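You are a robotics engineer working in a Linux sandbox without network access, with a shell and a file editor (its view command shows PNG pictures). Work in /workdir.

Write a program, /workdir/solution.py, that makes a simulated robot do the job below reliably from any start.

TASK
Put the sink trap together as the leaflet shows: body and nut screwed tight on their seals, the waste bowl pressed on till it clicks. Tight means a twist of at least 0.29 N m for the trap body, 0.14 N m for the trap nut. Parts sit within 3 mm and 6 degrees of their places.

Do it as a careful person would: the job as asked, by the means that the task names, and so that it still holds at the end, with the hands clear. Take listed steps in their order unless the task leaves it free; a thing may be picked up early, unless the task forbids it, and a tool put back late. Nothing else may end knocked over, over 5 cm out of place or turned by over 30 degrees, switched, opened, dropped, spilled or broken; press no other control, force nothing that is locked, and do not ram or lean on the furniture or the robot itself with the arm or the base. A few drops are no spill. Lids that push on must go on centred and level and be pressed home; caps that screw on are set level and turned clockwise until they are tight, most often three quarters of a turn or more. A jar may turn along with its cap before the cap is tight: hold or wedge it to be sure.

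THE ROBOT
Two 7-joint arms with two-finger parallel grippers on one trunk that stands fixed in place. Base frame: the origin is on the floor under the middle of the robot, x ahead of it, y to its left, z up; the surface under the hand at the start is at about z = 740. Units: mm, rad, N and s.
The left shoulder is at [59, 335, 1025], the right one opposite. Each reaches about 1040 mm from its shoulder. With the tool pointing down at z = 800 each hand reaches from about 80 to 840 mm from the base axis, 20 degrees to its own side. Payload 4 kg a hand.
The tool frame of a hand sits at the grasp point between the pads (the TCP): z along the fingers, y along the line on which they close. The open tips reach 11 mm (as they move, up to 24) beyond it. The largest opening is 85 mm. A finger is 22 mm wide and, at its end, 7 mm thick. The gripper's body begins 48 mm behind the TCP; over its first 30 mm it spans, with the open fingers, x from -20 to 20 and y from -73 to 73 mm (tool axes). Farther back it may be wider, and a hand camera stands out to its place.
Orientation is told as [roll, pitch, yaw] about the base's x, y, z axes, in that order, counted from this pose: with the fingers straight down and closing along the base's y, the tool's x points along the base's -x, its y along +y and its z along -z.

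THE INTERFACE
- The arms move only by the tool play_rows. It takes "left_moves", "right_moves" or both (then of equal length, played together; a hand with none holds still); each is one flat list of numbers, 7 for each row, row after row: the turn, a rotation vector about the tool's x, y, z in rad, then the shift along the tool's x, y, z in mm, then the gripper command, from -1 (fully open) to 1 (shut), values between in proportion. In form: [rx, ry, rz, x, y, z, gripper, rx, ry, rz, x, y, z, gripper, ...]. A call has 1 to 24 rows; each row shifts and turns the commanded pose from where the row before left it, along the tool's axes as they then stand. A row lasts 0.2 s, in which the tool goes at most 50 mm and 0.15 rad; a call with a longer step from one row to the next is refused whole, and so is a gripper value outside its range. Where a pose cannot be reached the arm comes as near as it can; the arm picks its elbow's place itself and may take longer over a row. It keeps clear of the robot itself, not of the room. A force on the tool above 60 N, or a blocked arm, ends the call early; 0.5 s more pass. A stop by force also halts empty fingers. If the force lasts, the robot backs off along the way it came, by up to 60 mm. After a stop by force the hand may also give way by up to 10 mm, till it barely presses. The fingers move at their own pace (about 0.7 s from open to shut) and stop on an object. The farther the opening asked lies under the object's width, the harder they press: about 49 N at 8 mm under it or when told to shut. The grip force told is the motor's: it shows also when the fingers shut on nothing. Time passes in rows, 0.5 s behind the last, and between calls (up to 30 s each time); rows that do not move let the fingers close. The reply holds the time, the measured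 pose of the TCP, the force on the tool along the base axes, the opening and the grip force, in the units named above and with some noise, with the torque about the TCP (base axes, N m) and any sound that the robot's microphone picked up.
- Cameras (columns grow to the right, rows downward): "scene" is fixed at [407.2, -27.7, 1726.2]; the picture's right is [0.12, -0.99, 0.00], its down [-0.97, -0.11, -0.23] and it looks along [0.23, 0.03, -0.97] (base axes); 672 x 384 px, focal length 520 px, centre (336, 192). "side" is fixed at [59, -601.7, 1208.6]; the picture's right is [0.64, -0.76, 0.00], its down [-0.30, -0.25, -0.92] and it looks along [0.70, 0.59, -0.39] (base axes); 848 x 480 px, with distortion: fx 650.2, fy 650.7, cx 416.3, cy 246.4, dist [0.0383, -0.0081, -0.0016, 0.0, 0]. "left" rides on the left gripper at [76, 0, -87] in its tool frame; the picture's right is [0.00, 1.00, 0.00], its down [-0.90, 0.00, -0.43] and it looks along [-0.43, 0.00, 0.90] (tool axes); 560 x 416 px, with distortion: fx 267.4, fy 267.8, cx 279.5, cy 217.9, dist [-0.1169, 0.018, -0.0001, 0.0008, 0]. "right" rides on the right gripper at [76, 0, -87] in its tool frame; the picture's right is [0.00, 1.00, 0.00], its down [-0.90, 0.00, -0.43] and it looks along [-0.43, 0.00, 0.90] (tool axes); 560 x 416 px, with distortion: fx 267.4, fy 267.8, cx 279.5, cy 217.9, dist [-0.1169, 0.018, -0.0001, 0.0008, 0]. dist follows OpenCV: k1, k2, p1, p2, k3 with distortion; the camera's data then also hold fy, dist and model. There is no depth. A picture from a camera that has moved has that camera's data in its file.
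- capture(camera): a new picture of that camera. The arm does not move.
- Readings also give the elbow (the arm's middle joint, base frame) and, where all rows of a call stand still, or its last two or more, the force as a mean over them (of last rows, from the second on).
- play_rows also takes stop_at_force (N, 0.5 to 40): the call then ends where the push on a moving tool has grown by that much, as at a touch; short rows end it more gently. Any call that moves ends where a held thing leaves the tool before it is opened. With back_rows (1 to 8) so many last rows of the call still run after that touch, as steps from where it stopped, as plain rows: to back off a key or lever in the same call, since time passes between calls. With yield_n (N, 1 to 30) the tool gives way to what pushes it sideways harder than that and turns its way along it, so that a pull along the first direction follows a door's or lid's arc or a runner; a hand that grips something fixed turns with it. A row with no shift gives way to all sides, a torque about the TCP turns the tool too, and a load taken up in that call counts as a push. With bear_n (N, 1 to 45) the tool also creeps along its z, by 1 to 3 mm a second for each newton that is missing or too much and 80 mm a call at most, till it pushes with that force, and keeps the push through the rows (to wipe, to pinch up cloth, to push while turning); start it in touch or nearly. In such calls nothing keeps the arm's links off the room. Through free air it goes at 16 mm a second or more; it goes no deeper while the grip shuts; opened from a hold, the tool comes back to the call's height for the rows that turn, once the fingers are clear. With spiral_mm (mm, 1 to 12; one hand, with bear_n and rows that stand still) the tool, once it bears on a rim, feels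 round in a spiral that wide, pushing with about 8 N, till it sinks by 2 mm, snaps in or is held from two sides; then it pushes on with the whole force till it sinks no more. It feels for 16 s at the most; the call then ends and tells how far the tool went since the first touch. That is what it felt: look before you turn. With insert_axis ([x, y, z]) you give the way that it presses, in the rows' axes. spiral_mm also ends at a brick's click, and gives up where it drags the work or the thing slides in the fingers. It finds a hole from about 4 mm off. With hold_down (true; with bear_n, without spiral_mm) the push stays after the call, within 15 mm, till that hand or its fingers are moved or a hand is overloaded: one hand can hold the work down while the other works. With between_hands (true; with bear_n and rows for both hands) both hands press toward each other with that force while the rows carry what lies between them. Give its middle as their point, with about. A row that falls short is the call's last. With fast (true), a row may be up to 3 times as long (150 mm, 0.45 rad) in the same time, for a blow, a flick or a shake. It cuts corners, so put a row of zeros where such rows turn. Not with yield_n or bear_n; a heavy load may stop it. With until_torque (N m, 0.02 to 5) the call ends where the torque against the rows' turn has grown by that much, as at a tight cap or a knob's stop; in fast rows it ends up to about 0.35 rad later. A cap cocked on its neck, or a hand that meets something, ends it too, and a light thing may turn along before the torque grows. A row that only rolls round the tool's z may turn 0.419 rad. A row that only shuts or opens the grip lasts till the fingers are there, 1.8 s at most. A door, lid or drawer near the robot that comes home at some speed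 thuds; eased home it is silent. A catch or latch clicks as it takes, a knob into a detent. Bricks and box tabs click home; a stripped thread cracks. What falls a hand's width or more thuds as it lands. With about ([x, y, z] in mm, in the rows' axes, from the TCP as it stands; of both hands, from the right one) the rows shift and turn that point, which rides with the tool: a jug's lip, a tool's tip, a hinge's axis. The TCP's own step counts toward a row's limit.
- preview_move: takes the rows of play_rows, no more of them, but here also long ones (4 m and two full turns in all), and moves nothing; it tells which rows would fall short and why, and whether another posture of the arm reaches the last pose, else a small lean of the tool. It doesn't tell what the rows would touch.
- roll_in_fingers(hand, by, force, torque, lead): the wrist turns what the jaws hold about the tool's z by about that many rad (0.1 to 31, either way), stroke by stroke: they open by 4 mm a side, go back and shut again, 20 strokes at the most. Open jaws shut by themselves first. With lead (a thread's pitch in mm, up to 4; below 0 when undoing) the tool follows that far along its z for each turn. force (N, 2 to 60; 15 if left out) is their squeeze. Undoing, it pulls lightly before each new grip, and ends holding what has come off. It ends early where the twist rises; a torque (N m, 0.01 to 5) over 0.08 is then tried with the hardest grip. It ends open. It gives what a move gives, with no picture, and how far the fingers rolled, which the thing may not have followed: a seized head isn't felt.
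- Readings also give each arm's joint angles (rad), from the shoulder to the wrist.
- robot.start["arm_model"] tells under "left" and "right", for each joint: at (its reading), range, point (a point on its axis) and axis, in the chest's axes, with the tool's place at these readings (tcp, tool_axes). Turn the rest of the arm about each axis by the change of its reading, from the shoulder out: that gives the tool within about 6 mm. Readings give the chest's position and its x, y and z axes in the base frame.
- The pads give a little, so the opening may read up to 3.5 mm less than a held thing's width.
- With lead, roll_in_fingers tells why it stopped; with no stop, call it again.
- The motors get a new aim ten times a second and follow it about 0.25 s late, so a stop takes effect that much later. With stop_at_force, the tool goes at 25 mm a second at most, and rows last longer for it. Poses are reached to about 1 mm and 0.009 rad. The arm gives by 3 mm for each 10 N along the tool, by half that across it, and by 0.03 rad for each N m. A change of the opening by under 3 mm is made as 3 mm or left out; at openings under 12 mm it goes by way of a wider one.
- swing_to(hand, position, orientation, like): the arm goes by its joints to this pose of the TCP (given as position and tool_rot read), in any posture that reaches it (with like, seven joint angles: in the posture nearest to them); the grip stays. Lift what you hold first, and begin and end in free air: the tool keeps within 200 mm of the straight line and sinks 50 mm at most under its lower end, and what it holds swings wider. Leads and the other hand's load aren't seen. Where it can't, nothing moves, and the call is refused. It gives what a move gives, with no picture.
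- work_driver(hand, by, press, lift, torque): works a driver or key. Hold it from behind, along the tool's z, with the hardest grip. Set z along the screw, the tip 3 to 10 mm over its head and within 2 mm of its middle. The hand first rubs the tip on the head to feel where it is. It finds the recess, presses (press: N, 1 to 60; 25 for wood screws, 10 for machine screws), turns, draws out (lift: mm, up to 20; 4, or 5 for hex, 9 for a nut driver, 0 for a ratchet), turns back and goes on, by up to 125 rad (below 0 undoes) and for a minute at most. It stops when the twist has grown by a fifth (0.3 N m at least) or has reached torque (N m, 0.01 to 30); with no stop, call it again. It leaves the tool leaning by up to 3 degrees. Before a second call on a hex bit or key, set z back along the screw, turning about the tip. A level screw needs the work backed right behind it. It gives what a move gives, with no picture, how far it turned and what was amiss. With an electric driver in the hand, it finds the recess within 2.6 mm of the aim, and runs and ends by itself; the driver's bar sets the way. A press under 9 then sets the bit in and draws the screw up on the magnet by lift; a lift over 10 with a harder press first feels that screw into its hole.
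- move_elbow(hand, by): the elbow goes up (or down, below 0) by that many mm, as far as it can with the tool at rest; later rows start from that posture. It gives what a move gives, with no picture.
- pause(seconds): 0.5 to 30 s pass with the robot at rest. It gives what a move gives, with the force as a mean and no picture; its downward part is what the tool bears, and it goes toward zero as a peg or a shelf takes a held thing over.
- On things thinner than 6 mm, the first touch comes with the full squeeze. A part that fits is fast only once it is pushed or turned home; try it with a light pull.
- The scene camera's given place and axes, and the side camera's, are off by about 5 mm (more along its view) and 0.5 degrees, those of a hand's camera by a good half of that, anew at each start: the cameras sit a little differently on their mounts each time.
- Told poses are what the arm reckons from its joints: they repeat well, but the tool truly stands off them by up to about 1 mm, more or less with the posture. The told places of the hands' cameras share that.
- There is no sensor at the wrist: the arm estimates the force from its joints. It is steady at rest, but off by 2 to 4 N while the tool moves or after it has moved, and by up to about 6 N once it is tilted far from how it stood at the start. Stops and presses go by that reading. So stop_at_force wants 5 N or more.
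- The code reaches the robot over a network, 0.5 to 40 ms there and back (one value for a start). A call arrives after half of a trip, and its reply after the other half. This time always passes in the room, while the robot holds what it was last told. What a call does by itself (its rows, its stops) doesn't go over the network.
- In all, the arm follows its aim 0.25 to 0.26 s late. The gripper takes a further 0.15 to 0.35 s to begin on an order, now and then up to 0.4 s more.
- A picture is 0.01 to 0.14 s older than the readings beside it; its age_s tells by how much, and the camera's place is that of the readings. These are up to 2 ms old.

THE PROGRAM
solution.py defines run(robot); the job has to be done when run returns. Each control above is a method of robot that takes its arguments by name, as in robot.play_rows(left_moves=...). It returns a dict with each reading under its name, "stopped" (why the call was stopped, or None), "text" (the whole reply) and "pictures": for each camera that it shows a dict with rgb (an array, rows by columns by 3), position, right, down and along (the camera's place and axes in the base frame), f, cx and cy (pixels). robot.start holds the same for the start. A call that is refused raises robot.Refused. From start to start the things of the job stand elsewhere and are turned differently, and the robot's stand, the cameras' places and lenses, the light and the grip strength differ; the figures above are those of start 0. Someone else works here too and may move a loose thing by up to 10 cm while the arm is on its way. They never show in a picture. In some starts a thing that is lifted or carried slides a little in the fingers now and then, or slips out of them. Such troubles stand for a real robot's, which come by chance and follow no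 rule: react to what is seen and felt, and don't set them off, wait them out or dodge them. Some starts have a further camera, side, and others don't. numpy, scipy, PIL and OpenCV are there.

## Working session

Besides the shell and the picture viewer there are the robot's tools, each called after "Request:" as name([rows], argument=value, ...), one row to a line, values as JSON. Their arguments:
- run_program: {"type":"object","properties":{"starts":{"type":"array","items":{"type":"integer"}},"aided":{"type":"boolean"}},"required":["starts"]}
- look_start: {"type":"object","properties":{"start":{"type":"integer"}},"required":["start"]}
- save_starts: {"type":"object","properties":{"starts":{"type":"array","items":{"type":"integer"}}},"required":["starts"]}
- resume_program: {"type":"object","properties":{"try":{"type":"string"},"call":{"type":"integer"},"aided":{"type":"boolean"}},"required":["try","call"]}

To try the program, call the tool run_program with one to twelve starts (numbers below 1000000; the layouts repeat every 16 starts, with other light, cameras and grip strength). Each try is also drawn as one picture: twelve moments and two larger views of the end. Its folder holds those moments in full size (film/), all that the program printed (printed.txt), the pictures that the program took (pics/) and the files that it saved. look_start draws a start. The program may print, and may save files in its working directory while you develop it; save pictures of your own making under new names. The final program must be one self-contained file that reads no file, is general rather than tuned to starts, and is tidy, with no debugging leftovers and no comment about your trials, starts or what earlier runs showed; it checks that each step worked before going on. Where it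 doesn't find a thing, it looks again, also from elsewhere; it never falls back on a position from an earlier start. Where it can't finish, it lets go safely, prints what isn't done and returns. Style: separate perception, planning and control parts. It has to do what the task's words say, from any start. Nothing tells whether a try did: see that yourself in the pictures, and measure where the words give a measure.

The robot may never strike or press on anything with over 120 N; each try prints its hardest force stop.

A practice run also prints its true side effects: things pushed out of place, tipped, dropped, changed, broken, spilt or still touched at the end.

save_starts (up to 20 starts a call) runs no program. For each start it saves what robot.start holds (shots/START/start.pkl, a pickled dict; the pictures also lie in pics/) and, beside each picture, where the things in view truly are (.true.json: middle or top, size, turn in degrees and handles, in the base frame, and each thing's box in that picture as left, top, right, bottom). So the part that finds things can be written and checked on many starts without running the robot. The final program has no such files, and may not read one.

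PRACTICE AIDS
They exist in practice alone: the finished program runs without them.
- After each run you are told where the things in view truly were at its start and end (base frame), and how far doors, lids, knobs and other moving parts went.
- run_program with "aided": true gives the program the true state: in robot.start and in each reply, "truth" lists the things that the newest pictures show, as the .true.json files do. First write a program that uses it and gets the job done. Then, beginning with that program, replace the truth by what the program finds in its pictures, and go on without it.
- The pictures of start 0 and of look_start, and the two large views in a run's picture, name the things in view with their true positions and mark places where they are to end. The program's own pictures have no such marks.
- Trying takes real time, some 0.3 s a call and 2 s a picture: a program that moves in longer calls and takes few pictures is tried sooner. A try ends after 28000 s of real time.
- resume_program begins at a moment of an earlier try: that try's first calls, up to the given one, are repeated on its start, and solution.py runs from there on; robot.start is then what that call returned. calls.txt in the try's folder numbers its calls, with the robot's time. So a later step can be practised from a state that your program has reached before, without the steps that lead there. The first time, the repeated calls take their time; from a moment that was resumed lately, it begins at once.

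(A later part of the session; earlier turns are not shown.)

```bash
cd /workdir; ls; ls src dev; wc -l src/*; cat src/00_head.py src/10_geometry.py src/20_models.py
```

```text
dev
pics
runs
shots
solution.py
src
start0
view
dev:
ba.py
base.py
build.py
cams.pkl
crop.py
cu.py
e1.py
e10.py
e11.py
e12.py
e13.py
e14.py
e15.py
e16.py
e17.py
e18.py
e19.py
e2.py
e20.py
e21.py
e22.py
e23.py
e24.py
e3.py
e4.py
e5.py
e6.py
e7.py
e8.py
e9.py
ed.py
geo.py
hook.py
ik.py
last.sh
m1.py
m2.py
m3.py
m4.py
mos.py
seg.sh
showfit.py
src_v1
src_v2
t1.py
t2.py
t3.py
t4.py
t5.py
t6.py
t7.py
vt.py
x_probe.py
x_ring.py

src:
00_head.py
10_geometry.py
20_models.py
30_vision.py
35_find.py
40_control.py
50_plan.py
60_job.py
   14 src/00_head.py
  109 src/10_geometry.py
  262 src/20_models.py
  217 src/30_vision.py
  209 src/35_find.py
  239 src/40_control.py
  212 src/50_plan.py
  630 src/60_job.py
 1892 total
"""Assemble the sink trap with two arms.

Sections: geometry, models of the parts and hands, perception, control, planning, the job.
Units are mm, rad, N and N m; poses are in the robot's base frame unless named otherwise.
"""
import copy
import re
from collections import namedtuple
from functools import lru_cache

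import cv2
import numpy as np
from scipy.spatial.transform import Rotation


# ======================================================================================
# Geometry
# ======================================================================================

UP = np.array([0.0, 0.0, 1.0])
FINGERS_DOWN = np.diag([-1.0, 1.0, -1.0])


def unit(v):
    v = np.asarray(v, float)
    return v / np.maximum(np.linalg.norm(v, axis=-1, keepdims=True), 1e-9)


def wrap(angle, period=2 * np.pi):
    """The angle's equivalent that is nearest to zero."""
    return (angle + period / 2) % period - period / 2


def level(heading):
    """The level unit vector with this heading."""
    return np.array([np.cos(heading), np.sin(heading), 0.0])


def heading_of(v):
    return float(np.arctan2(v[1], v[0]))


def turn(rotvec):
    return cv2.Rodrigues(np.asarray(rotvec, float))[0]


def rotvec_of(R):
    return Rotation.from_matrix(R).as_rotvec()


def angle_between(R, S):
    return float(np.linalg.norm(rotvec_of(R.T @ S)))


def turn_between(a, b):
    """The smallest turn that takes direction a to direction b."""
    axis = np.cross(a, b)
    if np.linalg.norm(axis) < 1e-9:
        axis = 1e-9 * np.cross(a, [0.6, 0.8, 0.0])
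    return turn(unit(axis * 1e9) * np.arctan2(np.linalg.norm(axis), np.dot(a, b)))


class Pose:
    """A place p and an orientation R, whose columns are the frame's axes."""

    def __init__(self, p=(0, 0, 0), R=None):
        self.p = np.array(p, float)
        self.R = np.eye(3) if R is None else np.array(R, float)

    def __matmul__(self, other):
        return Pose(self.p + self.R @ other.p, self.R @ other.R)

    def inverse(self):
        return Pose(-self.R.T @ self.p, self.R.T)

    def to_world(self, points):
        return np.asarray(points, float) @ self.R.T + self.p

    def to_local(self, points):
        return (np.asarray(points, float) - self.p) @ self.R

    def shifted(self, by):
        return Pose(self.p + by, self.R)

    def raised(self, by):
        return self.shifted(by * UP)

    def at_height(self, z):
        return self.raised(z - self.p[2])

    def advanced(self, by):
        return self.shifted(by * self.axis)

    def turned(self, rotvec, about=None):
        """Turned by a rotation vector in the outer frame's axes, about a point."""
        about = self.p if about is None else about
        R = turn(rotvec)
        return Pose(about + R @ (self.p - about), R @ self.R)

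    @property
    def axis(self):
        return self.R[:, 2]

    @property
    def tilt(self):
        return float(np.arccos(np.clip(self.R[2, 2], -1, 1)))


def upright(x, y, z, yaw=0.0):
    return Pose([x, y, z], turn(yaw * UP))


def pointing_down(p, yaw=0.0, pitch=0.0):
    """A tool pose with the fingers down; a positive pitch lifts the hand's camera."""
    return Pose(p, turn(yaw * UP) @ turn([0, pitch, 0]) @ FINGERS_DOWN)


def pointing_sideways(p, heading, dip):
    """A tool pose along a heading, dipped below level, with the hand's camera on top."""
    z = np.cos(dip) * level(heading) - np.sin(dip) * UP
    x = np.sin(dip) * level(heading) + np.cos(dip) * UP
    return Pose(p, np.column_stack([x, np.cross(z, x), z]))


# ======================================================================================
# Models of the parts and the hands
# ======================================================================================

TABLE = 740.0
TRAY_FLOOR = TABLE + 4.0
TRAY_RAILS = TABLE + 12.0

Contour = namedtuple("Contour", "points tangents outward weights")


class Lathe:
    """A solid of revolution about z, given by its anticlockwise (radius, height) outline."""

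    SPACING = 3.0
    CELL = 0.25

    def __init__(self, outline, bands=(), creases=True):
        self.outline = np.array(outline, float)
        self.radius, self.height = self.outline.max(axis=0)
        self.bands, self.creases = bands, creases
        sides = unit(np.roll(self.outline, -1, axis=0) - self.outline)
        self.normals = np.column_stack([sides[:, 1], -sides[:, 0]])
        size = np.ceil(self.outline.max(axis=0) / self.CELL).astype(int) + 3
        self.section = np.zeros(size[::-1], np.uint8)
        corners = np.round(self.outline / self.CELL + [0, 1]).astype(np.int32)
        cv2.fillPoly(self.section, [corners], 1)
        self.section = cv2.erode(self.section, np.ones((5, 5), np.uint8))

    def contains(self, points):
        rows, cols = self.section.shape
        col = np.hypot(points[..., 0], points[..., 1]) / self.CELL + 0.5
        row = points[..., 2] / self.CELL + 1.5
        return self.section[np.clip(row, 0, rows - 1).astype(int), np.minimum(col, cols - 1).astype(int)] > 0

    def _circle(self, r, z):
        angles = np.linspace(0, 2 * np.pi, max(12, int(2 * np.pi * r / self.SPACING)), endpoint=False)
        radial = np.column_stack([np.cos(angles), np.sin(angles), 0 * angles])
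        return r * radial + z * UP, radial

    def contour(self, eye):
        """Rims and wall outlines that face the eye, as a list of contours."""
        found = []
        for i, (r, z) in enumerate(self.outline):
            before, after = self.normals[i - 1], self.normals[i]
            bend = before[0] * after[1] - before[1] * after[0]
            if r > 0 and bend > 0.05:
                points, radial = self._circle(r, z)
                fronts = sum(np.sum((n[0] * radial + n[1] * UP) * (eye - points), axis=1) > 0
                             for n in (before, after))
                weights = np.choose(fronts, [0.0, 1.0, 0.4 * (self.creases and bend > 0.8)])
                corner = before + after
                found.append(Contour(points, np.cross(UP, radial), corner[0] * radial + corner[1] * UP, weights))
            found += self._wall(i, eye)
        for r, z in self.bands:
            points, radial = self._circle(r, z)
            facing = np.sum(radial * unit(eye - points), axis=1) > 0.1
            found.append(Contour(points, np.cross(UP, radial), radial, 0.7 * facing))
        return found

    def _wall(self, i, eye):
        """The two lines along which the eye grazes side i of the outline."""
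        a, b, n = self.outline[i], self.outline[(i + 1) % len(self.outline)], self.normals[i]
        if n[0] < 0.3 or a[0] == 0:
            return []
        cosine = (n[0] * a[0] + n[1] * (a[1] - eye[2])) / (n[0] * max(np.hypot(*eye[:2]), 1e-6))
        count = int(np.linalg.norm(b - a) / self.SPACING)
        if abs(cosine) > 0.95 or count == 0:
            return []
        rz = a + np.outer((np.arange(count) + 0.5) / count, b - a)
        lines = []
        for side in (-1, 1):
            radial = level(heading_of(eye) + side * np.arccos(cosine))
            along = unit((b - a)[0] * radial + (b - a)[1] * UP)
            lines.append(Contour(np.outer(rz[:, 0], radial) + np.outer(rz[:, 1], UP), np.tile(along, (count, 1)),
                                 np.tile(n[0] * radial + n[1] * UP, (count, 1)), np.ones(count)))
        return lines

    def skin(self, spacing):
        """Points spread over the surface."""
        points = []
        for a, b in zip(self.outline, np.roll(self.outline, -1, axis=0)):
            count = max(1, int(np.linalg.norm(b - a) / spacing))
            for share in (np.arange(count) + 0.5) / count:
                r, z = a + share * (b - a)
                if r > 0:
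                    points.append(self._circle(r, z)[0][::int(spacing / self.SPACING)])
        return np.concatenate(points)


class Part:
    """A part of the trap. Its frame has the origin in the middle of its foot and z up its axis."""

    def __init__(self, name, tone, main, extras=()):
        self.name, self.tone = name, tone
        self.pieces = [(main, Pose()), *extras]
        self.has_spout = any(pose.tilt > 1 for _, pose in self.pieces)
        self.radius = main.radius
        self.height = max(pose.p[2] + lathe.height for lathe, pose in self.pieces if pose.tilt < 1)
        self.skin = np.concatenate([pose.to_world(lathe.skin(6.0)) for lathe, pose in self.pieces])
        self.middle = self.height / 2 * UP
        self.reach = np.linalg.norm(self.skin - self.middle, axis=1).max() + 3

    def contains(self, points):
        return np.any([lathe.contains(pose.to_local(points)) for lathe, pose in self.pieces], axis=0)

    def contour(self, eye):
        """The edges that face an eye, both in the part's frame."""
        found = [Contour(pose.to_world(c.points), c.tangents @ pose.R.T, c.outward @ pose.R.T, c.weights)
                 for lathe, pose in self.pieces for c in lathe.contour(pose.to_local(eye))]
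        whole = Contour(*map(np.concatenate, zip(*found)))
        return select(whole, whole.weights > 0)


def select(record, keep):
    return type(record)(*(field[keep] for field in record))


CUP = Part("trap cup", "white", Lathe(
    [(0, 0), (28.6, 0), (29.4, 3), (29.4, 31), (28.9, 36.2), (24.4, 36.2), (24.1, 53.7), (20.8, 54), (20.8, 3),
     (0, 3)]))
CUP_SEAL = Part("cup seal", "red", Lathe([(25.3, 0.4), (28.9, 0.3), (29, 4.7), (25.1, 4.4)], creases=False))
BODY = Part("trap body", "white", Lathe(
    [(25, 0), (29.1, 0), (29.3, 15), (26, 15), (26.2, 56.2), (20, 56.2), (19.6, 73.6), (16.6, 73.5), (16.5, 15),
     (25, 15)]),
    extras=[(Lathe([(13, 0), (16, 0), (16, 34), (13, 34)]), Pose([22, 0, 38], turn([0, np.pi / 2, 0])))])
PIPE = Part("dip pipe", "grey", Lathe([(13, 0), (16, 0), (16, 99.6), (12.9, 99.8)], bands=[(16, 85), (16, 91)]))
PIPE_SEAL = Part("pipe seal", "blue", Lathe([(16.4, 0.5), (19.7, 0.3), (19.8, 5.6), (16.3, 5.4)], creases=False))
NUT = Part("trap nut", "white", Lathe([(21, 0), (25.1, 0), (25.1, 21.1), (16.4, 21.8), (16.6, 19.1), (21, 19.1)]))
BOWL = Part("waste bowl", "black", Lathe(
    [(16.4, 0), (19.4, 0), (19.5, 20), (26, 24.7), (26, 37.2), (28.7, 37.2), (28.8, 41.8), (23, 41.5), (23, 26),
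     (13, 19), (13, 16), (16.4, 16)]))
STRAINER = Part("waste strainer", "steel", Lathe(
    [(0, 0), (21, 0), (22, 14.8), (29.4, 14.8), (29.4, 16.3), (21.2, 17), (20, 3), (0, 3)]))
STOPPER = Part("waste stopper", "steel", Lathe(
    [(0, 0), (18.8, 0), (18.4, 9.8), (6.5, 12), (6.8, 29.8), (5.3, 31.8), (0, 31.8)]))
PARTS = [CUP, CUP_SEAL, BODY, PIPE, PIPE_SEAL, NUT, BOWL, STRAINER, STOPPER]
SEALS = (CUP_SEAL, PIPE_SEAL)

# Height of each part's foot above the table in the finished trap.
SEAT = {CUP: 0.0, CUP_SEAL: 36.2, BODY: 41.0, PIPE: 71.0, PIPE_SEAL: 115.0, NUT: 103.2, BOWL: 155.0,
        STRAINER: 183.0, STOPPER: 186.0}
# The tilt at which a part lies on its side, and the tilt from which it safely rights itself.
SIDE_TILT = {CUP: 1.57, BODY: 1.64, PIPE: 1.57, NUT: 1.57, BOWL: 1.33, STRAINER: 1.3, STOPPER: 2.11}
STEADY_TILT = {CUP: 0.4, BODY: 0.3, PIPE: 0.1, NUT: 0.6, BOWL: 0.4, STRAINER: 0.7, STOPPER: 0.6}


@lru_cache(maxsize=None)
def assembly(parts):
    """The first parts of the trap, put together, as one part."""
    pieces = [(lathe, pose.raised(SEAT[part])) for part in parts for lathe, pose in part.pieces]
    return Part("trap", "any", pieces[0][0], pieces[1:])


class Placed(namedtuple("Placed", "part pose")):
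    """A part at a pose."""

    @property
    def middle(self):
        return self.pose.to_world(self.part.middle)

    @property
    def skin(self):
        return self.pose.to_world(self.part.skin)

    @property
    def bottom(self):
        """The height of the part's lowest point."""
        frames = [(lathe, self.pose @ pose) for lathe, pose in self.part.pieces]
        return min(frame.p[2] + np.min(lathe.outline @ [-np.sin(frame.tilt), np.cos(frame.tilt)])
                   for lathe, frame in frames)

    def shifted(self, by):
        return Placed(self.part, self.pose.shifted(by))

    def turned(self, rotvec):
        """Turned about its middle."""
        return Placed(self.part, self.pose.turned(rotvec, self.middle))

    def resting_on(self, point):
        """Shifted so that its middle is over a point, and its lowest point at that height."""
        return self.shifted(point - np.array([*self.middle[:2], self.bottom]))

    def hides(self, points, eye):
        """Which of the points the part hides from the eye."""
        points, eye = self.pose.to_local(points), self.pose.to_local(eye)
        rays = unit(eye - points)
        nearest = np.sum((self.part.middle - points) * rays, axis=1)
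        miss = np.linalg.norm(points + nearest[:, None] * rays - self.part.middle, axis=1)
        near = (miss < self.part.reach) & (nearest > -self.part.reach)
        steps = np.maximum(nearest[near, None] + np.arange(-self.part.reach, self.part.reach, 1.5), 0.0)
        hidden = np.zeros(len(points), bool)
        hidden[near] = self.part.contains(points[near, None] + steps[..., None] * rays[near, None]).any(axis=1)
        return hidden

    def clearance(self, points):
        """The distance from the cylinders round the part's pieces to the nearest of the points."""
        nearest = 1e9
        for lathe, pose in self.part.pieces:
            local = (self.pose @ pose).to_local(points)
            across = np.maximum(np.hypot(local[:, 0], local[:, 1]) - lathe.radius, 0)
            along = np.maximum(np.abs(local[:, 2] - lathe.height / 2) - lathe.height / 2, 0)
            nearest = np.hypot(across, along).min(initial=nearest)
        return float(nearest)

    def seen_from(self, frame):
        return Placed(self.part, frame.inverse() @ self.pose)

    def carried_by(self, frame):
        return Placed(self.part, frame @ self.pose)


def rest_poses(part, floor, tumbled=False):
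    """A part over the origin: standing on a floor, and if tumbled also upside down and lying every way."""
    turns = [np.eye(3)]
    if tumbled and part not in SEALS:
        turns += [turn([0, np.pi, 0])]
        turns += [turn(k * np.pi / 12 * UP) @ turn([0, SIDE_TILT[part], 0]) @ turn(np.pi / 2 * UP) for k in range(24)]
    return [Placed(part, Pose(R=R)).resting_on(floor * UP) for R in turns]


def fingertip_reach(gap):
    """How far the fingertips stand beyond the grasp point at this opening."""
    return np.sqrt(57.5 ** 2 - (37 - (85 - gap) / 2) ** 2) - 33.0


class Gripper(namedtuple("Gripper", "pose gap")):
    """A hand at a pose, as boxes in its tool frame."""

    def boxes(self, with_camera=True):
        inner, tip = self.gap / 2, fingertip_reach(self.gap)
        finger = [((-11, inner, tip - 38), (11, inner + 7.5, tip)),
                  ((-14, inner, tip - 62), (14, inner + 16, tip - 22)),
                  ((-18, inner, tip - 66), (18, inner + 32, tip - 38)),
                  ((-18, min(inner, 22) - 8, -92), (18, 75, min(tip - 52, -38)))]
        boxes = finger + [((x0, -y1, z0), (x1, -y0, z1)) for (x0, y0, z0), (x1, y1, z1) in finger]
        boxes += [((-22, -40, -105), (22, 40, -52)), ((-58, -40, -330), (40, 40, -82))]
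        if with_camera:
            boxes += [((35, -20, -125), (100, 20, -75))]
        return np.array(boxes, float)

    @property
    def skin(self):
        shares = np.array(np.meshgrid(*[np.linspace(0, 1, 4)] * 3)).reshape(3, -1).T
        return self.pose.to_world(np.concatenate([low + shares * (high - low) for low, high in self.boxes()]))

    def hides(self, points, eye, margin=1.0):
        points, eye = self.pose.to_local(points), self.pose.to_local(eye)
        boxes = self.boxes(with_camera=np.linalg.norm(eye - [76, 0, -87]) > 20)
        rays = (eye - points)[:, None] + 1e-9
        a = (boxes[:, 0] - margin - points[:, None]) / rays
        b = (boxes[:, 1] + margin - points[:, None]) / rays
        enter, leave = np.minimum(a, b).max(axis=2), np.maximum(a, b).min(axis=2)
        return ((enter < leave) & (leave > 0) & (enter < 1)).any(axis=1)

    def clearance(self, points):
        """The distance from the hand to the nearest of the points."""
        points, boxes = self.pose.to_local(points)[:, None], self.boxes()
        outside = np.maximum(np.maximum(boxes[:, 0] - points, points - boxes[:, 1]), 0)
        return float(np.sqrt(np.sum(outside ** 2, axis=2).min(initial=1e9)))
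```

```bash
cd /workdir; cat src/30_vision.py src/35_find.py
```

```text
# ======================================================================================
# Perception: fitting the models to pictures
# ======================================================================================

WOOD = np.array([0.66, 0.52, 0.355])

Edges = namedtuple("Edges", "local normals weights")


def ramp(value, zero, one):
    return np.clip((value - zero) / (one - zero), 0, 1)


class View:
    """A picture, its camera (whose place may be off by about slack), and the hands in it."""

    def __init__(self, picture, hands=(), slack=2.0):
        self.camera = Pose(picture["position"], np.column_stack([picture[k] for k in ("right", "down", "along")]))
        self.focal = np.array([picture["f"], picture.get("fy", picture["f"])], float)
        self.centre = np.array([picture["cx"], picture["cy"]], float)
        self.distortion = picture.get("dist", [0.0] * 5)
        self.hands, self.slack = list(hands), slack
        self.rgb = cv2.GaussianBlur(np.asarray(picture["rgb"], np.float32), (0, 0), 0.7)
        self.fields = {}

    def remounted(self, error):
        """The same view with the camera shifted and turned in its own axes."""
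        view = copy.copy(self)
        view.camera = self.camera @ Pose(error[:3], turn(error[3:]))
        return view

    def project(self, points):
        local = self.camera.to_local(points)
        depth = np.maximum(local[..., 2], 1e-3)
        x, y = np.clip(local[..., 0] / depth, -2, 2), np.clip(local[..., 1] / depth, -2, 2)
        k1, k2, p1, p2, k3 = self.distortion
        r2 = x * x + y * y
        radial = 1 + r2 * (k1 + r2 * (k2 + r2 * k3))
        bent = np.stack([x * radial + 2 * p1 * x * y + p2 * (r2 + 2 * x * x),
                         y * radial + p1 * (r2 + 2 * y * y) + 2 * p2 * x * y], axis=-1)
        return self.centre + self.focal * bent

    def shows(self, points, others=()):
        """Which points lie in the picture and are hidden by neither a hand nor the other things."""
        uv = self.project(points)
        seen = np.all((uv > 4) & (uv < np.array(self.rgb.shape[1::-1]) - 5), axis=1)
        for thing in [*self.hands, *others]:
            if seen.any():
                seen[seen] = ~thing.hides(points[seen], self.camera.p)
        return seen

    def edges(self, placed, others=()):
        """The visible edge points of a placed part, with their outward normals in the picture."""
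        contour = placed.part.contour(placed.pose.to_local(self.camera.p))
        contour = select(contour, self.shows(placed.pose.to_world(contour.points), [placed, *others]))
        uv, along, out = (self.project(placed.pose.to_world(contour.points + step))
                          for step in (0, contour.tangents, contour.outward))
        along, out = along - uv, out - uv
        normals = unit(along[:, ::-1] * [1, -1])
        normals *= np.where(np.sum(normals * out, axis=1) < 0, -1, 1)[:, None]
        lengths = np.linalg.norm(along, axis=1)
        return Edges(contour.points, normals, contour.weights * lengths / lengths.max(initial=1e-9))

    def channels(self, tone):
        """The picture in which parts of this tone have their clearest edges."""
        if tone not in ("red", "blue"):
            return self.rgb
        if tone not in self.fields:
            r, g, b = cv2.split(self.rgb)
            excess = r - 2 * g + b if tone == "red" else b - r
            self.fields[tone] = np.maximum(excess, 0)[..., None]
        return self.fields[tone]

    def likeness(self, tone):
        """How well each pixel matches a tone, with the table's wood as the reference for the light."""
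        if "balanced" not in self.fields:
            pixels = self.rgb[::4, ::4].reshape(-1, 3)
            r, g, b = pixels.T
            wood = (r > 1.08 * g) & (r < 1.8 * g) & (g > 1.12 * b)
            light = np.median(pixels[wood], axis=0) / WOOD if wood.mean() > 0.05 else 2 * pixels.mean(axis=0)
            self.fields["balanced"] = self.rgb / light.astype(np.float32)
        if ("likeness", tone) not in self.fields:
            r, g, b = cv2.split(self.fields["balanced"] + 0.02)
            red, blue, bright = np.log(r / g), np.log(b / g), (r + g + b) / 3
            neutral = ramp(blue - red, -0.5, -0.35) * ramp(blue - red, 0.6, 0.4)
            self.fields["likeness", tone] = {
                "red": ramp(red + 0.5 * blue, 0.25, 0.5),
                "blue": ramp(blue - red, 0.3, 0.6),
                "black": ramp(bright, 0.3, 0.2),
                "white": neutral * ramp(bright, 0.33, 0.55),
                "grey": neutral * ramp(bright, 0.12, 0.25) * ramp(bright, 1.0, 0.7),
                "steel": neutral * ramp(bright, 0.12, 0.25),
                "any": ramp(blue - red, -0.55, -0.4)}[tone].astype(np.float32)
        return self.fields["likeness", tone]

    def contrast_floor(self):
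        """The slope per pixel that counts as a half-certain edge, by the local brightness."""
        if "floor" not in self.fields:
            self.fields["floor"] = 1.5 + 0.03 * cv2.blur(self.rgb.mean(axis=2), (5, 5))
        return self.fields["floor"]

    def orientation_field(self, tone, blur):
        """Edge certainty times the doubled edge direction, smoothed by this many pixels."""
        key = (tone if tone in ("red", "blue") else None, blur)
        if key not in self.fields:
            image = self.channels(tone)
            gx, gy = (cv2.Sobel(image, cv2.CV_32F, *d, scale=0.125).reshape(image.shape) for d in ((1, 0), (0, 1)))
            field = np.dstack([np.mean(gx * gx - gy * gy, axis=2), np.mean(2 * gx * gy, axis=2)])
            power = np.linalg.norm(field, axis=2) + (1.5 * self.contrast_floor()) ** 2
            self.fields[key] = cv2.GaussianBlur(field / power[..., None], (0, 0), blur)
        return self.fields[key]

    def find_edges(self, tone, uv, normals, reach):
        """For each point, the offset along its normal to the best edge, and that edge's certainty."""
        steps = np.arange(-reach - 1.0, reach + 1.01, 0.5)
        tangents = normals[:, ::-1] * [1, -1]
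        line = uv[:, None] + steps[:, None] * normals[:, None]
        profile = sum(sample(self.channels(tone), line + side * tangents[:, None]) for side in (-1, 0, 1)) / 3
        slope = profile[:, :-2] - profile[:, 2:]
        if tone in ("red", "blue"):
            slope = np.maximum(slope, 0)
        strength = np.sqrt(np.mean(slope ** 2, axis=2))
        left, mid, right = strength[:, :-2], strength[:, 1:-1], strength[:, 2:]
        offsets = steps[2:-2] + 0.25 * np.clip((right - left) / np.maximum(2 * mid - left - right, 1e-6), -1, 1)
        certainty = mid ** 2 / (mid ** 2 + sample(self.contrast_floor(), uv[:, None])[..., 0] ** 2)
        certainty *= (mid >= left) & (mid > right)
        best = np.argmax(certainty * mid ** 0.3 * np.exp(-0.5 * (offsets / reach) ** 2), axis=1)
        rows = np.arange(len(uv))
        return offsets[rows, best], certainty[rows, best]


def sample(image, uv):
    """Bilinear samples of an image at a two-dimensional array of pixel places."""
    values = cv2.remap(image, np.ascontiguousarray(uv, np.float32), None, cv2.INTER_LINEAR)
    return values.reshape(*uv.shape[:2], -1)


def refine(scene, sigma, reaches):
    """Adjust parameters until the models' edges lie on the pictures' edges.

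    scene(x) lists (view, placed part, other things) for the parameters x, which are held to zero
    with the spreads in sigma. Each round looks for edges within the next of the reaches, in pixels.
    """
    sigma = np.array(sigma, float)
    x = np.zeros(len(sigma))
    for reach in reaches:
        items = scene(x)
        edges = [view.edges(placed, others) for view, placed, others in items]

        def across(items):
            return np.concatenate([np.sum(view.project(placed.pose.to_world(e.local)) * e.normals, axis=1)
                                   for (view, placed, _), e in zip(items, edges)])

        hits = [view.find_edges(placed.part.tone, view.project(placed.pose.to_world(e.local)), e.normals, reach)
                for (view, placed, _), e in zip(items, edges) if len(e.local)]
        if not hits:
            break
        offsets, certainty = map(np.concatenate, zip(*hits))
        trust = certainty * np.concatenate([e.weights for e in edges])
        here = across(items)
        jacobian = np.column_stack([(across(scene(x + step)) - here) / step.sum() for step in np.diag(sigma * 1e-3)])
        step = np.zeros(len(x))
        for _ in range(6):
            weights = trust / (1 + ((offsets - jacobian @ step) / (0.3 * reach)) ** 2) ** 2
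            information = jacobian.T @ (weights[:, None] * jacobian) + np.diag(sigma ** -2.0)
            step = np.linalg.solve(information, jacobian.T @ (weights * offsets) - x / sigma ** 2)
        x += step
    return x


def support(views, placed, others=()):
    """The share of a part's visible edges that the pictures confirm."""
    confirmed = total = 0.0
    for view in views:
        edges = view.edges(placed, others)
        if len(edges.local):
            uv = view.project(placed.pose.to_world(edges.local))
            offsets, certainty = view.find_edges(placed.part.tone, uv, edges.normals, 2)
            confirmed += np.sum(edges.weights * certainty * np.exp(-(offsets / 1.2) ** 2))
            total += np.sum(edges.weights)
    return confirmed / (total + 6.0)


def tone_match(views, placed, others=()):
    """How well the visible surface of a placed part matches the part's tone."""
    skin, values = placed.skin, [0.0]
    for view in views:
        points = skin[view.shows(skin, [placed, *others])]
        if len(points):
            values.extend(sample(view.likeness(placed.part.tone), view.project(points)[None]).ravel())
    return float(np.mean(values))


def scan(views, placed, shifts, others=(), blur=1.2, stride=1):
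    """How well the pictures' edges run along the part's, for each of many shifts of the part."""
    score, total = np.zeros(len(shifts)), 10.0 / stride
    for view in views:
        edges = select(view.edges(placed, others), slice(None, None, stride))
        if len(edges.local):
            uv = view.project(placed.pose.to_world(edges.local) + shifts[:, None])
            nx, ny = edges.normals.T
            wanted = np.column_stack([nx * nx - ny * ny, 2 * nx * ny]) * edges.weights[:, None]
            score += np.einsum("spk,pk->s", sample(view.orientation_field(placed.part.tone, blur), uv), wanted)
            total += edges.weights.sum()
    return score / total


def grid(*spans, step):
    """Shifts on a grid, each span being a vector that reaches from the middle to one end."""
    shifts = np.zeros((1, 3))
    for span in np.array(spans, float):
        count = int(round(np.linalg.norm(span) / step))
        line = np.outer(np.arange(-count, count + 1) / max(count, 1), span)
        shifts = (shifts[:, None] + line).reshape(-1, 3)
    return shifts


# ======================================================================================
# Perception: finding and measuring parts
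# ======================================================================================

Sighting = namedtuple("Sighting", "placed score")
NO_SHIFT = np.zeros((1, 3))


def spun(placed, angle):
    return Placed(placed.part, placed.pose.turned(angle * placed.pose.axis))


def nudged(placed, x, frame):
    """The part shifted by x[:3] and tipped by x[3:5] in a frame, and spun by x[5] about its axis."""
    pose = spun(placed, x[5]).pose.turned(frame.R @ [x[3], x[4], 0.0], frame.p)
    return Placed(placed.part, pose.shifted(frame.R @ x[:3]))


def spin_freedom(part):
    return 0.2 if part.has_spout else 1e-4


def rate(views, placed, others):
    """A sighting of a placed part, scored by its edges and its tone."""
    edges = support(views, placed, others)
    return Sighting(placed, edges * ramp(tone_match(views, placed, others), 0.15, 0.55))


def fit(views, things, sigma, others=(), reaches=(4, 3, 2, 2)):
    """Sightings of the parts that things(x) places, with x and the cameras' places fitted."""
    count = len(sigma)

    def cameras(x):
        return [view.remounted([*shift, 0, 0, 0]) for view, shift in zip(views, x[count:].reshape(-1, 3))]

    def with_others(x):
        placed = things(x[:count])
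        return [(one, [*others, *(rest for rest in placed if rest is not one)]) for one in placed]

    sigma = [*sigma, *np.repeat([view.slack for view in views], 3)]
    x = refine(lambda x: [(view, *thing) for view in cameras(x) for thing in with_others(x)], sigma, reaches)
    return [rate(cameras(x), *thing) for thing in with_others(x)]


def best_of(views, guesses, shifts, others=(), penalty=0.0):
    """The best fitting of several guesses at each of many shifts; later guesses pay a penalty each."""
    best, best_score = None, -np.inf
    for rank, guess in enumerate(guesses):
        scores = scan(views, guess, shifts, others) - penalty * rank
        if scores.max() > best_score:
            best, best_score = guess.shifted(shifts[np.argmax(scores)]), scores.max()
    return best


def with_spout_found(views, placed, others=()):
    if not placed.part.has_spout:
        return placed
    spout = Placed(Part("spout", "any", *spout_pieces(placed.part)), placed.pose)
    angles = np.linspace(-np.pi, np.pi, 60, endpoint=False)
    scores = [scan(views, spun(spout, angle), NO_SHIFT, others)[0] for angle in angles]
    return spun(placed, angles[np.argmax(scores)])


def spout_pieces(part):
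    """The piece that carries the spout and the spout, which is all that shows how the part is turned."""
    index = next(i for i, (_, pose) in enumerate(part.pieces) if pose.tilt > 1)
    return part.pieces[0][0], part.pieces[max(index - 1, 1):index + 1]


def measure(views, guess, others=(), lift=3.0):
    """Fit a resting part: free on its support and within about lift of its height."""
    frame = Pose(guess.pose.p)
    sigma = [4, 4, lift, 1e-4, 1e-4, spin_freedom(guess.part)]
    return fit(views, lambda x: [nudged(guess, x, frame)], sigma, others)[0]


def find_near(views, guess, others=(), reach=15.0, lift=3.0, turned=True):
    """A sighting of a resting part within reach of a guess; unless turned, it points about as guessed."""
    rough = best_of(views, [guess], grid([reach, 0, 0], [0, reach, 0], step=1.5), others)
    return measure(views, with_spout_found(views, rough, others) if turned else rough, others, lift)


def find_leaning(views, guess, others=()):
    """A sighting of a part near a guess that may be off in its tilt, or be end for end."""
    shifts = grid([6, 0, 0], [0, 6, 0], [0, 0, 6], step=2.0) + 2 * UP
    starts = [guess] if guess.part in SEALS else [guess, guess.turned(np.pi * guess.pose.R[:, 0])]
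    sightings = []
    for start in starts:
        tipped = [start.turned(start.pose.R @ level(k * np.pi / 4) * tilt) for tilt in (0.12, 0.3) for k in range(8)]
        rough = with_spout_found(views, best_of(views, [start, *tipped], shifts, others, penalty=0.001), others)
        frame, sigma = Pose(rough.middle, rough.pose.R), [3, 3, 3, 0.08, 0.08, spin_freedom(guess.part)]
        sightings += fit(views, lambda x: [nudged(rough, x, frame)], sigma, others)
    return max(sightings, key=lambda sighting: sighting.score)


def overlaps(part, middles, others):
    """Which of these middles would put the part inside one of the other placed parts."""
    inside = np.zeros(len(middles), bool)
    for other in others:
        inside |= np.linalg.norm((middles - other.middle)[:, :2], axis=1) < 0.8 * other.part.radius + 0.5 * part.radius
    return inside


def peaks_in_cell(views, models, shifts, others):
    """For each placed model, its best score over the shifts and the model so shifted."""
    part, peaks = models[0].part, []
    shifts = shifts[~overlaps(part, models[0].middle + shifts, others)]
    for model in models if len(shifts) else ():
        probes = model.skin[::max(1, len(part.skin) // 30)] + shifts[:, None]
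        tones = np.mean([sample(view.likeness(part.tone), view.project(probes)).mean(axis=(1, 2)) for view in views], 0)
        likely = tones > 0.3
        if likely.any():
            blur = 1.5 if len(models) < 3 else 2.2
            scores = scan(views, model, shifts[likely], blur=blur, stride=2) * ramp(tones[likely], 0.1, 0.6)
            peaks.append((scores.max(), model.shifted(shifts[likely][np.argmax(scores)]), views))
    return peaks


def search(views, models, bounds, others=(), keep=6, cell=20.0):
    """Sightings, best first, of a part that rests like one of the models within bounds (x0, x1, y0, y1)."""
    shifts, peaks = grid([cell, 0, 0], [0, cell, 0], step=2.0), []
    for x in np.arange(bounds[0] + cell, bounds[1] + cell, 2 * cell):
        for y in np.arange(bounds[2] + cell, bounds[3] + cell, 2 * cell):
            here = [model.shifted([x, y, 0]) for model in models]
            probes = here[0].skin[::max(1, len(here[0].part.skin) // 30)]
            seeing = [view for view in views if view.shows(probes, others).mean() > 0.6]
            seeing = sorted(seeing, key=lambda view: np.linalg.norm(view.camera.p - here[0].middle))[:2]
            peaks += peaks_in_cell(seeing, here, shifts, others) if seeing else []
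    chosen, sightings = [], []
    for _, placed, seeing in sorted(peaks, key=lambda peak: -peak[0]):
        if len(chosen) < keep and not any(alike(placed, earlier) for earlier in chosen):
            chosen.append(placed)
            sightings.append(sharpen(seeing, placed, others))
    return sorted(sightings, key=lambda sighting: -sighting.score)


def alike(a, b):
    return np.linalg.norm(a.middle - b.middle) < 14 and abs(a.pose.axis @ b.pose.axis) > 0.85


def sharpen(views, rough, others):
    """A sighting from a rough find; it counts for less the more of it other things hide."""
    if rough.pose.tilt < 0.1:
        sighting = measure(views, with_spout_found(views, rough, others), others)
    else:
        sighting = find_leaning(views, rough, others)
    free = np.mean([view.shows(sighting.placed.skin, others).mean() for view in views])
    return Sighting(sighting.placed, sighting.score * ramp(free, 0.1, 0.7))


def rough_in_hand(views, held, tool, others=()):
    """Where a held part roughly is, given that it may have slid or swung between the pads."""
    pads = tool.advanced(10.0)
    guesses = [nudged(held, [0, 0, 0, 0, swing, 0], pads) for swing in (0, 0.08, -0.08, 0.18, -0.18, 0.3, -0.3)]
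    shifts = grid(6 * tool.R[:, 0], 8 * tool.axis, step=1.0) + 5 * tool.axis
    return best_of(views, guesses, shifts, others, penalty=0.008)


def in_hand_freedom(part):
    return [2.0, 0.6, 2.0, 0.03 if part in SEALS else 0.008, 0.04, spin_freedom(part)]


def find_trap_and_load(views, trap, held, tool):
    """Sightings of the trap and of the part held over it, from one fit so that they agree."""
    held, pads = rough_in_hand(views, held, tool, [trap]), tool.advanced(10.0)
    trap = best_of(views, [trap], grid([8, 0, 0], [0, 8, 0], step=1.0), [held])
    sigma = [3, 3, 0.4, 1e-4, 1e-4, spin_freedom(trap.part)] + in_hand_freedom(held.part)
    return fit(views, lambda x: [nudged(trap, x[:6], Pose(trap.pose.p)), nudged(held, x[6:], pads)], sigma)


def find_trap_and_rider(views, trap, part, askew=False):
    """Sightings of the trap and of a part that sits on it: on its axis, or else askew."""
    trap = best_of(views, [trap], grid([8, 0, 0], [0, 8, 0], step=1.0))
    seated = Placed(part, trap.pose.raised(SEAT[part]))
    guesses, shifts = [seated], np.outer(np.arange(-1.0, trap.part.height - SEAT[part] + 6), UP)
    if askew or part in SEALS:
        guesses += [seated.turned(tilt * level(k * np.pi / 4)) for tilt in (0.1, 0.2, 0.34) for k in range(8)]
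    if askew:
        shifts = (shifts[::2, None] + grid([8, 0, 0], [0, 8, 0], step=2.0)).reshape(-1, 3)
    rider = best_of(views, guesses, shifts, [trap], penalty=0.001)
    rider = with_spout_found(views, rider, [trap])
    play, lean = (1.5, 0.08) if askew or part in SEALS else (0.5, 0.02)
    sigma = [3, 3, 0.4, 1e-4, 1e-4, spin_freedom(trap.part), play, play, 3, lean, lean, spin_freedom(part)]

    def things(x):
        return [nudged(trap, x[:6], Pose(trap.pose.p)), nudged(rider, x[6:] + [*x[:3], 0, 0, 0], Pose(rider.middle))]

    return fit(views, things, sigma)


def calibrate(views, cup):
    """How a hand's camera sits on its mount, from its views of the standing cup from several sides.

    The shift is first solved from where each view alone puts the cup, then all is fitted together.
    """
    shifts = grid([14, 0, 0], [0, 14, 0], [0, 0, 12], step=1.2)
    apparent = np.ravel([measure([view], best_of([view], [cup], shifts)).placed.pose.p - cup.pose.p for view in views])
    effects = np.vstack([np.hstack([-view.camera.R, np.eye(3)[:, :2]]) for view in views])
    rough = np.linalg.lstsq(effects, apparent, rcond=None)[0]
    start = np.concatenate([rough[:3], np.zeros(3), rough[3:], apparent - effects @ rough])

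    def scene(change):
        x = start + change
        return [(view.remounted(x[:6]), cup.shifted([x[6], x[7], 0] + shift), ())
                for view, shift in zip(views, x[8:].reshape(-1, 3))]

    change = refine(scene, [2.5] * 3 + [0.005] * 3 + [3.0] * 2 + [0.3] * 3 * len(views), (5, 4, 3, 2, 2))
    return (start + change)[:6], min(support([view], placed) for view, placed, _ in scene(change))
```

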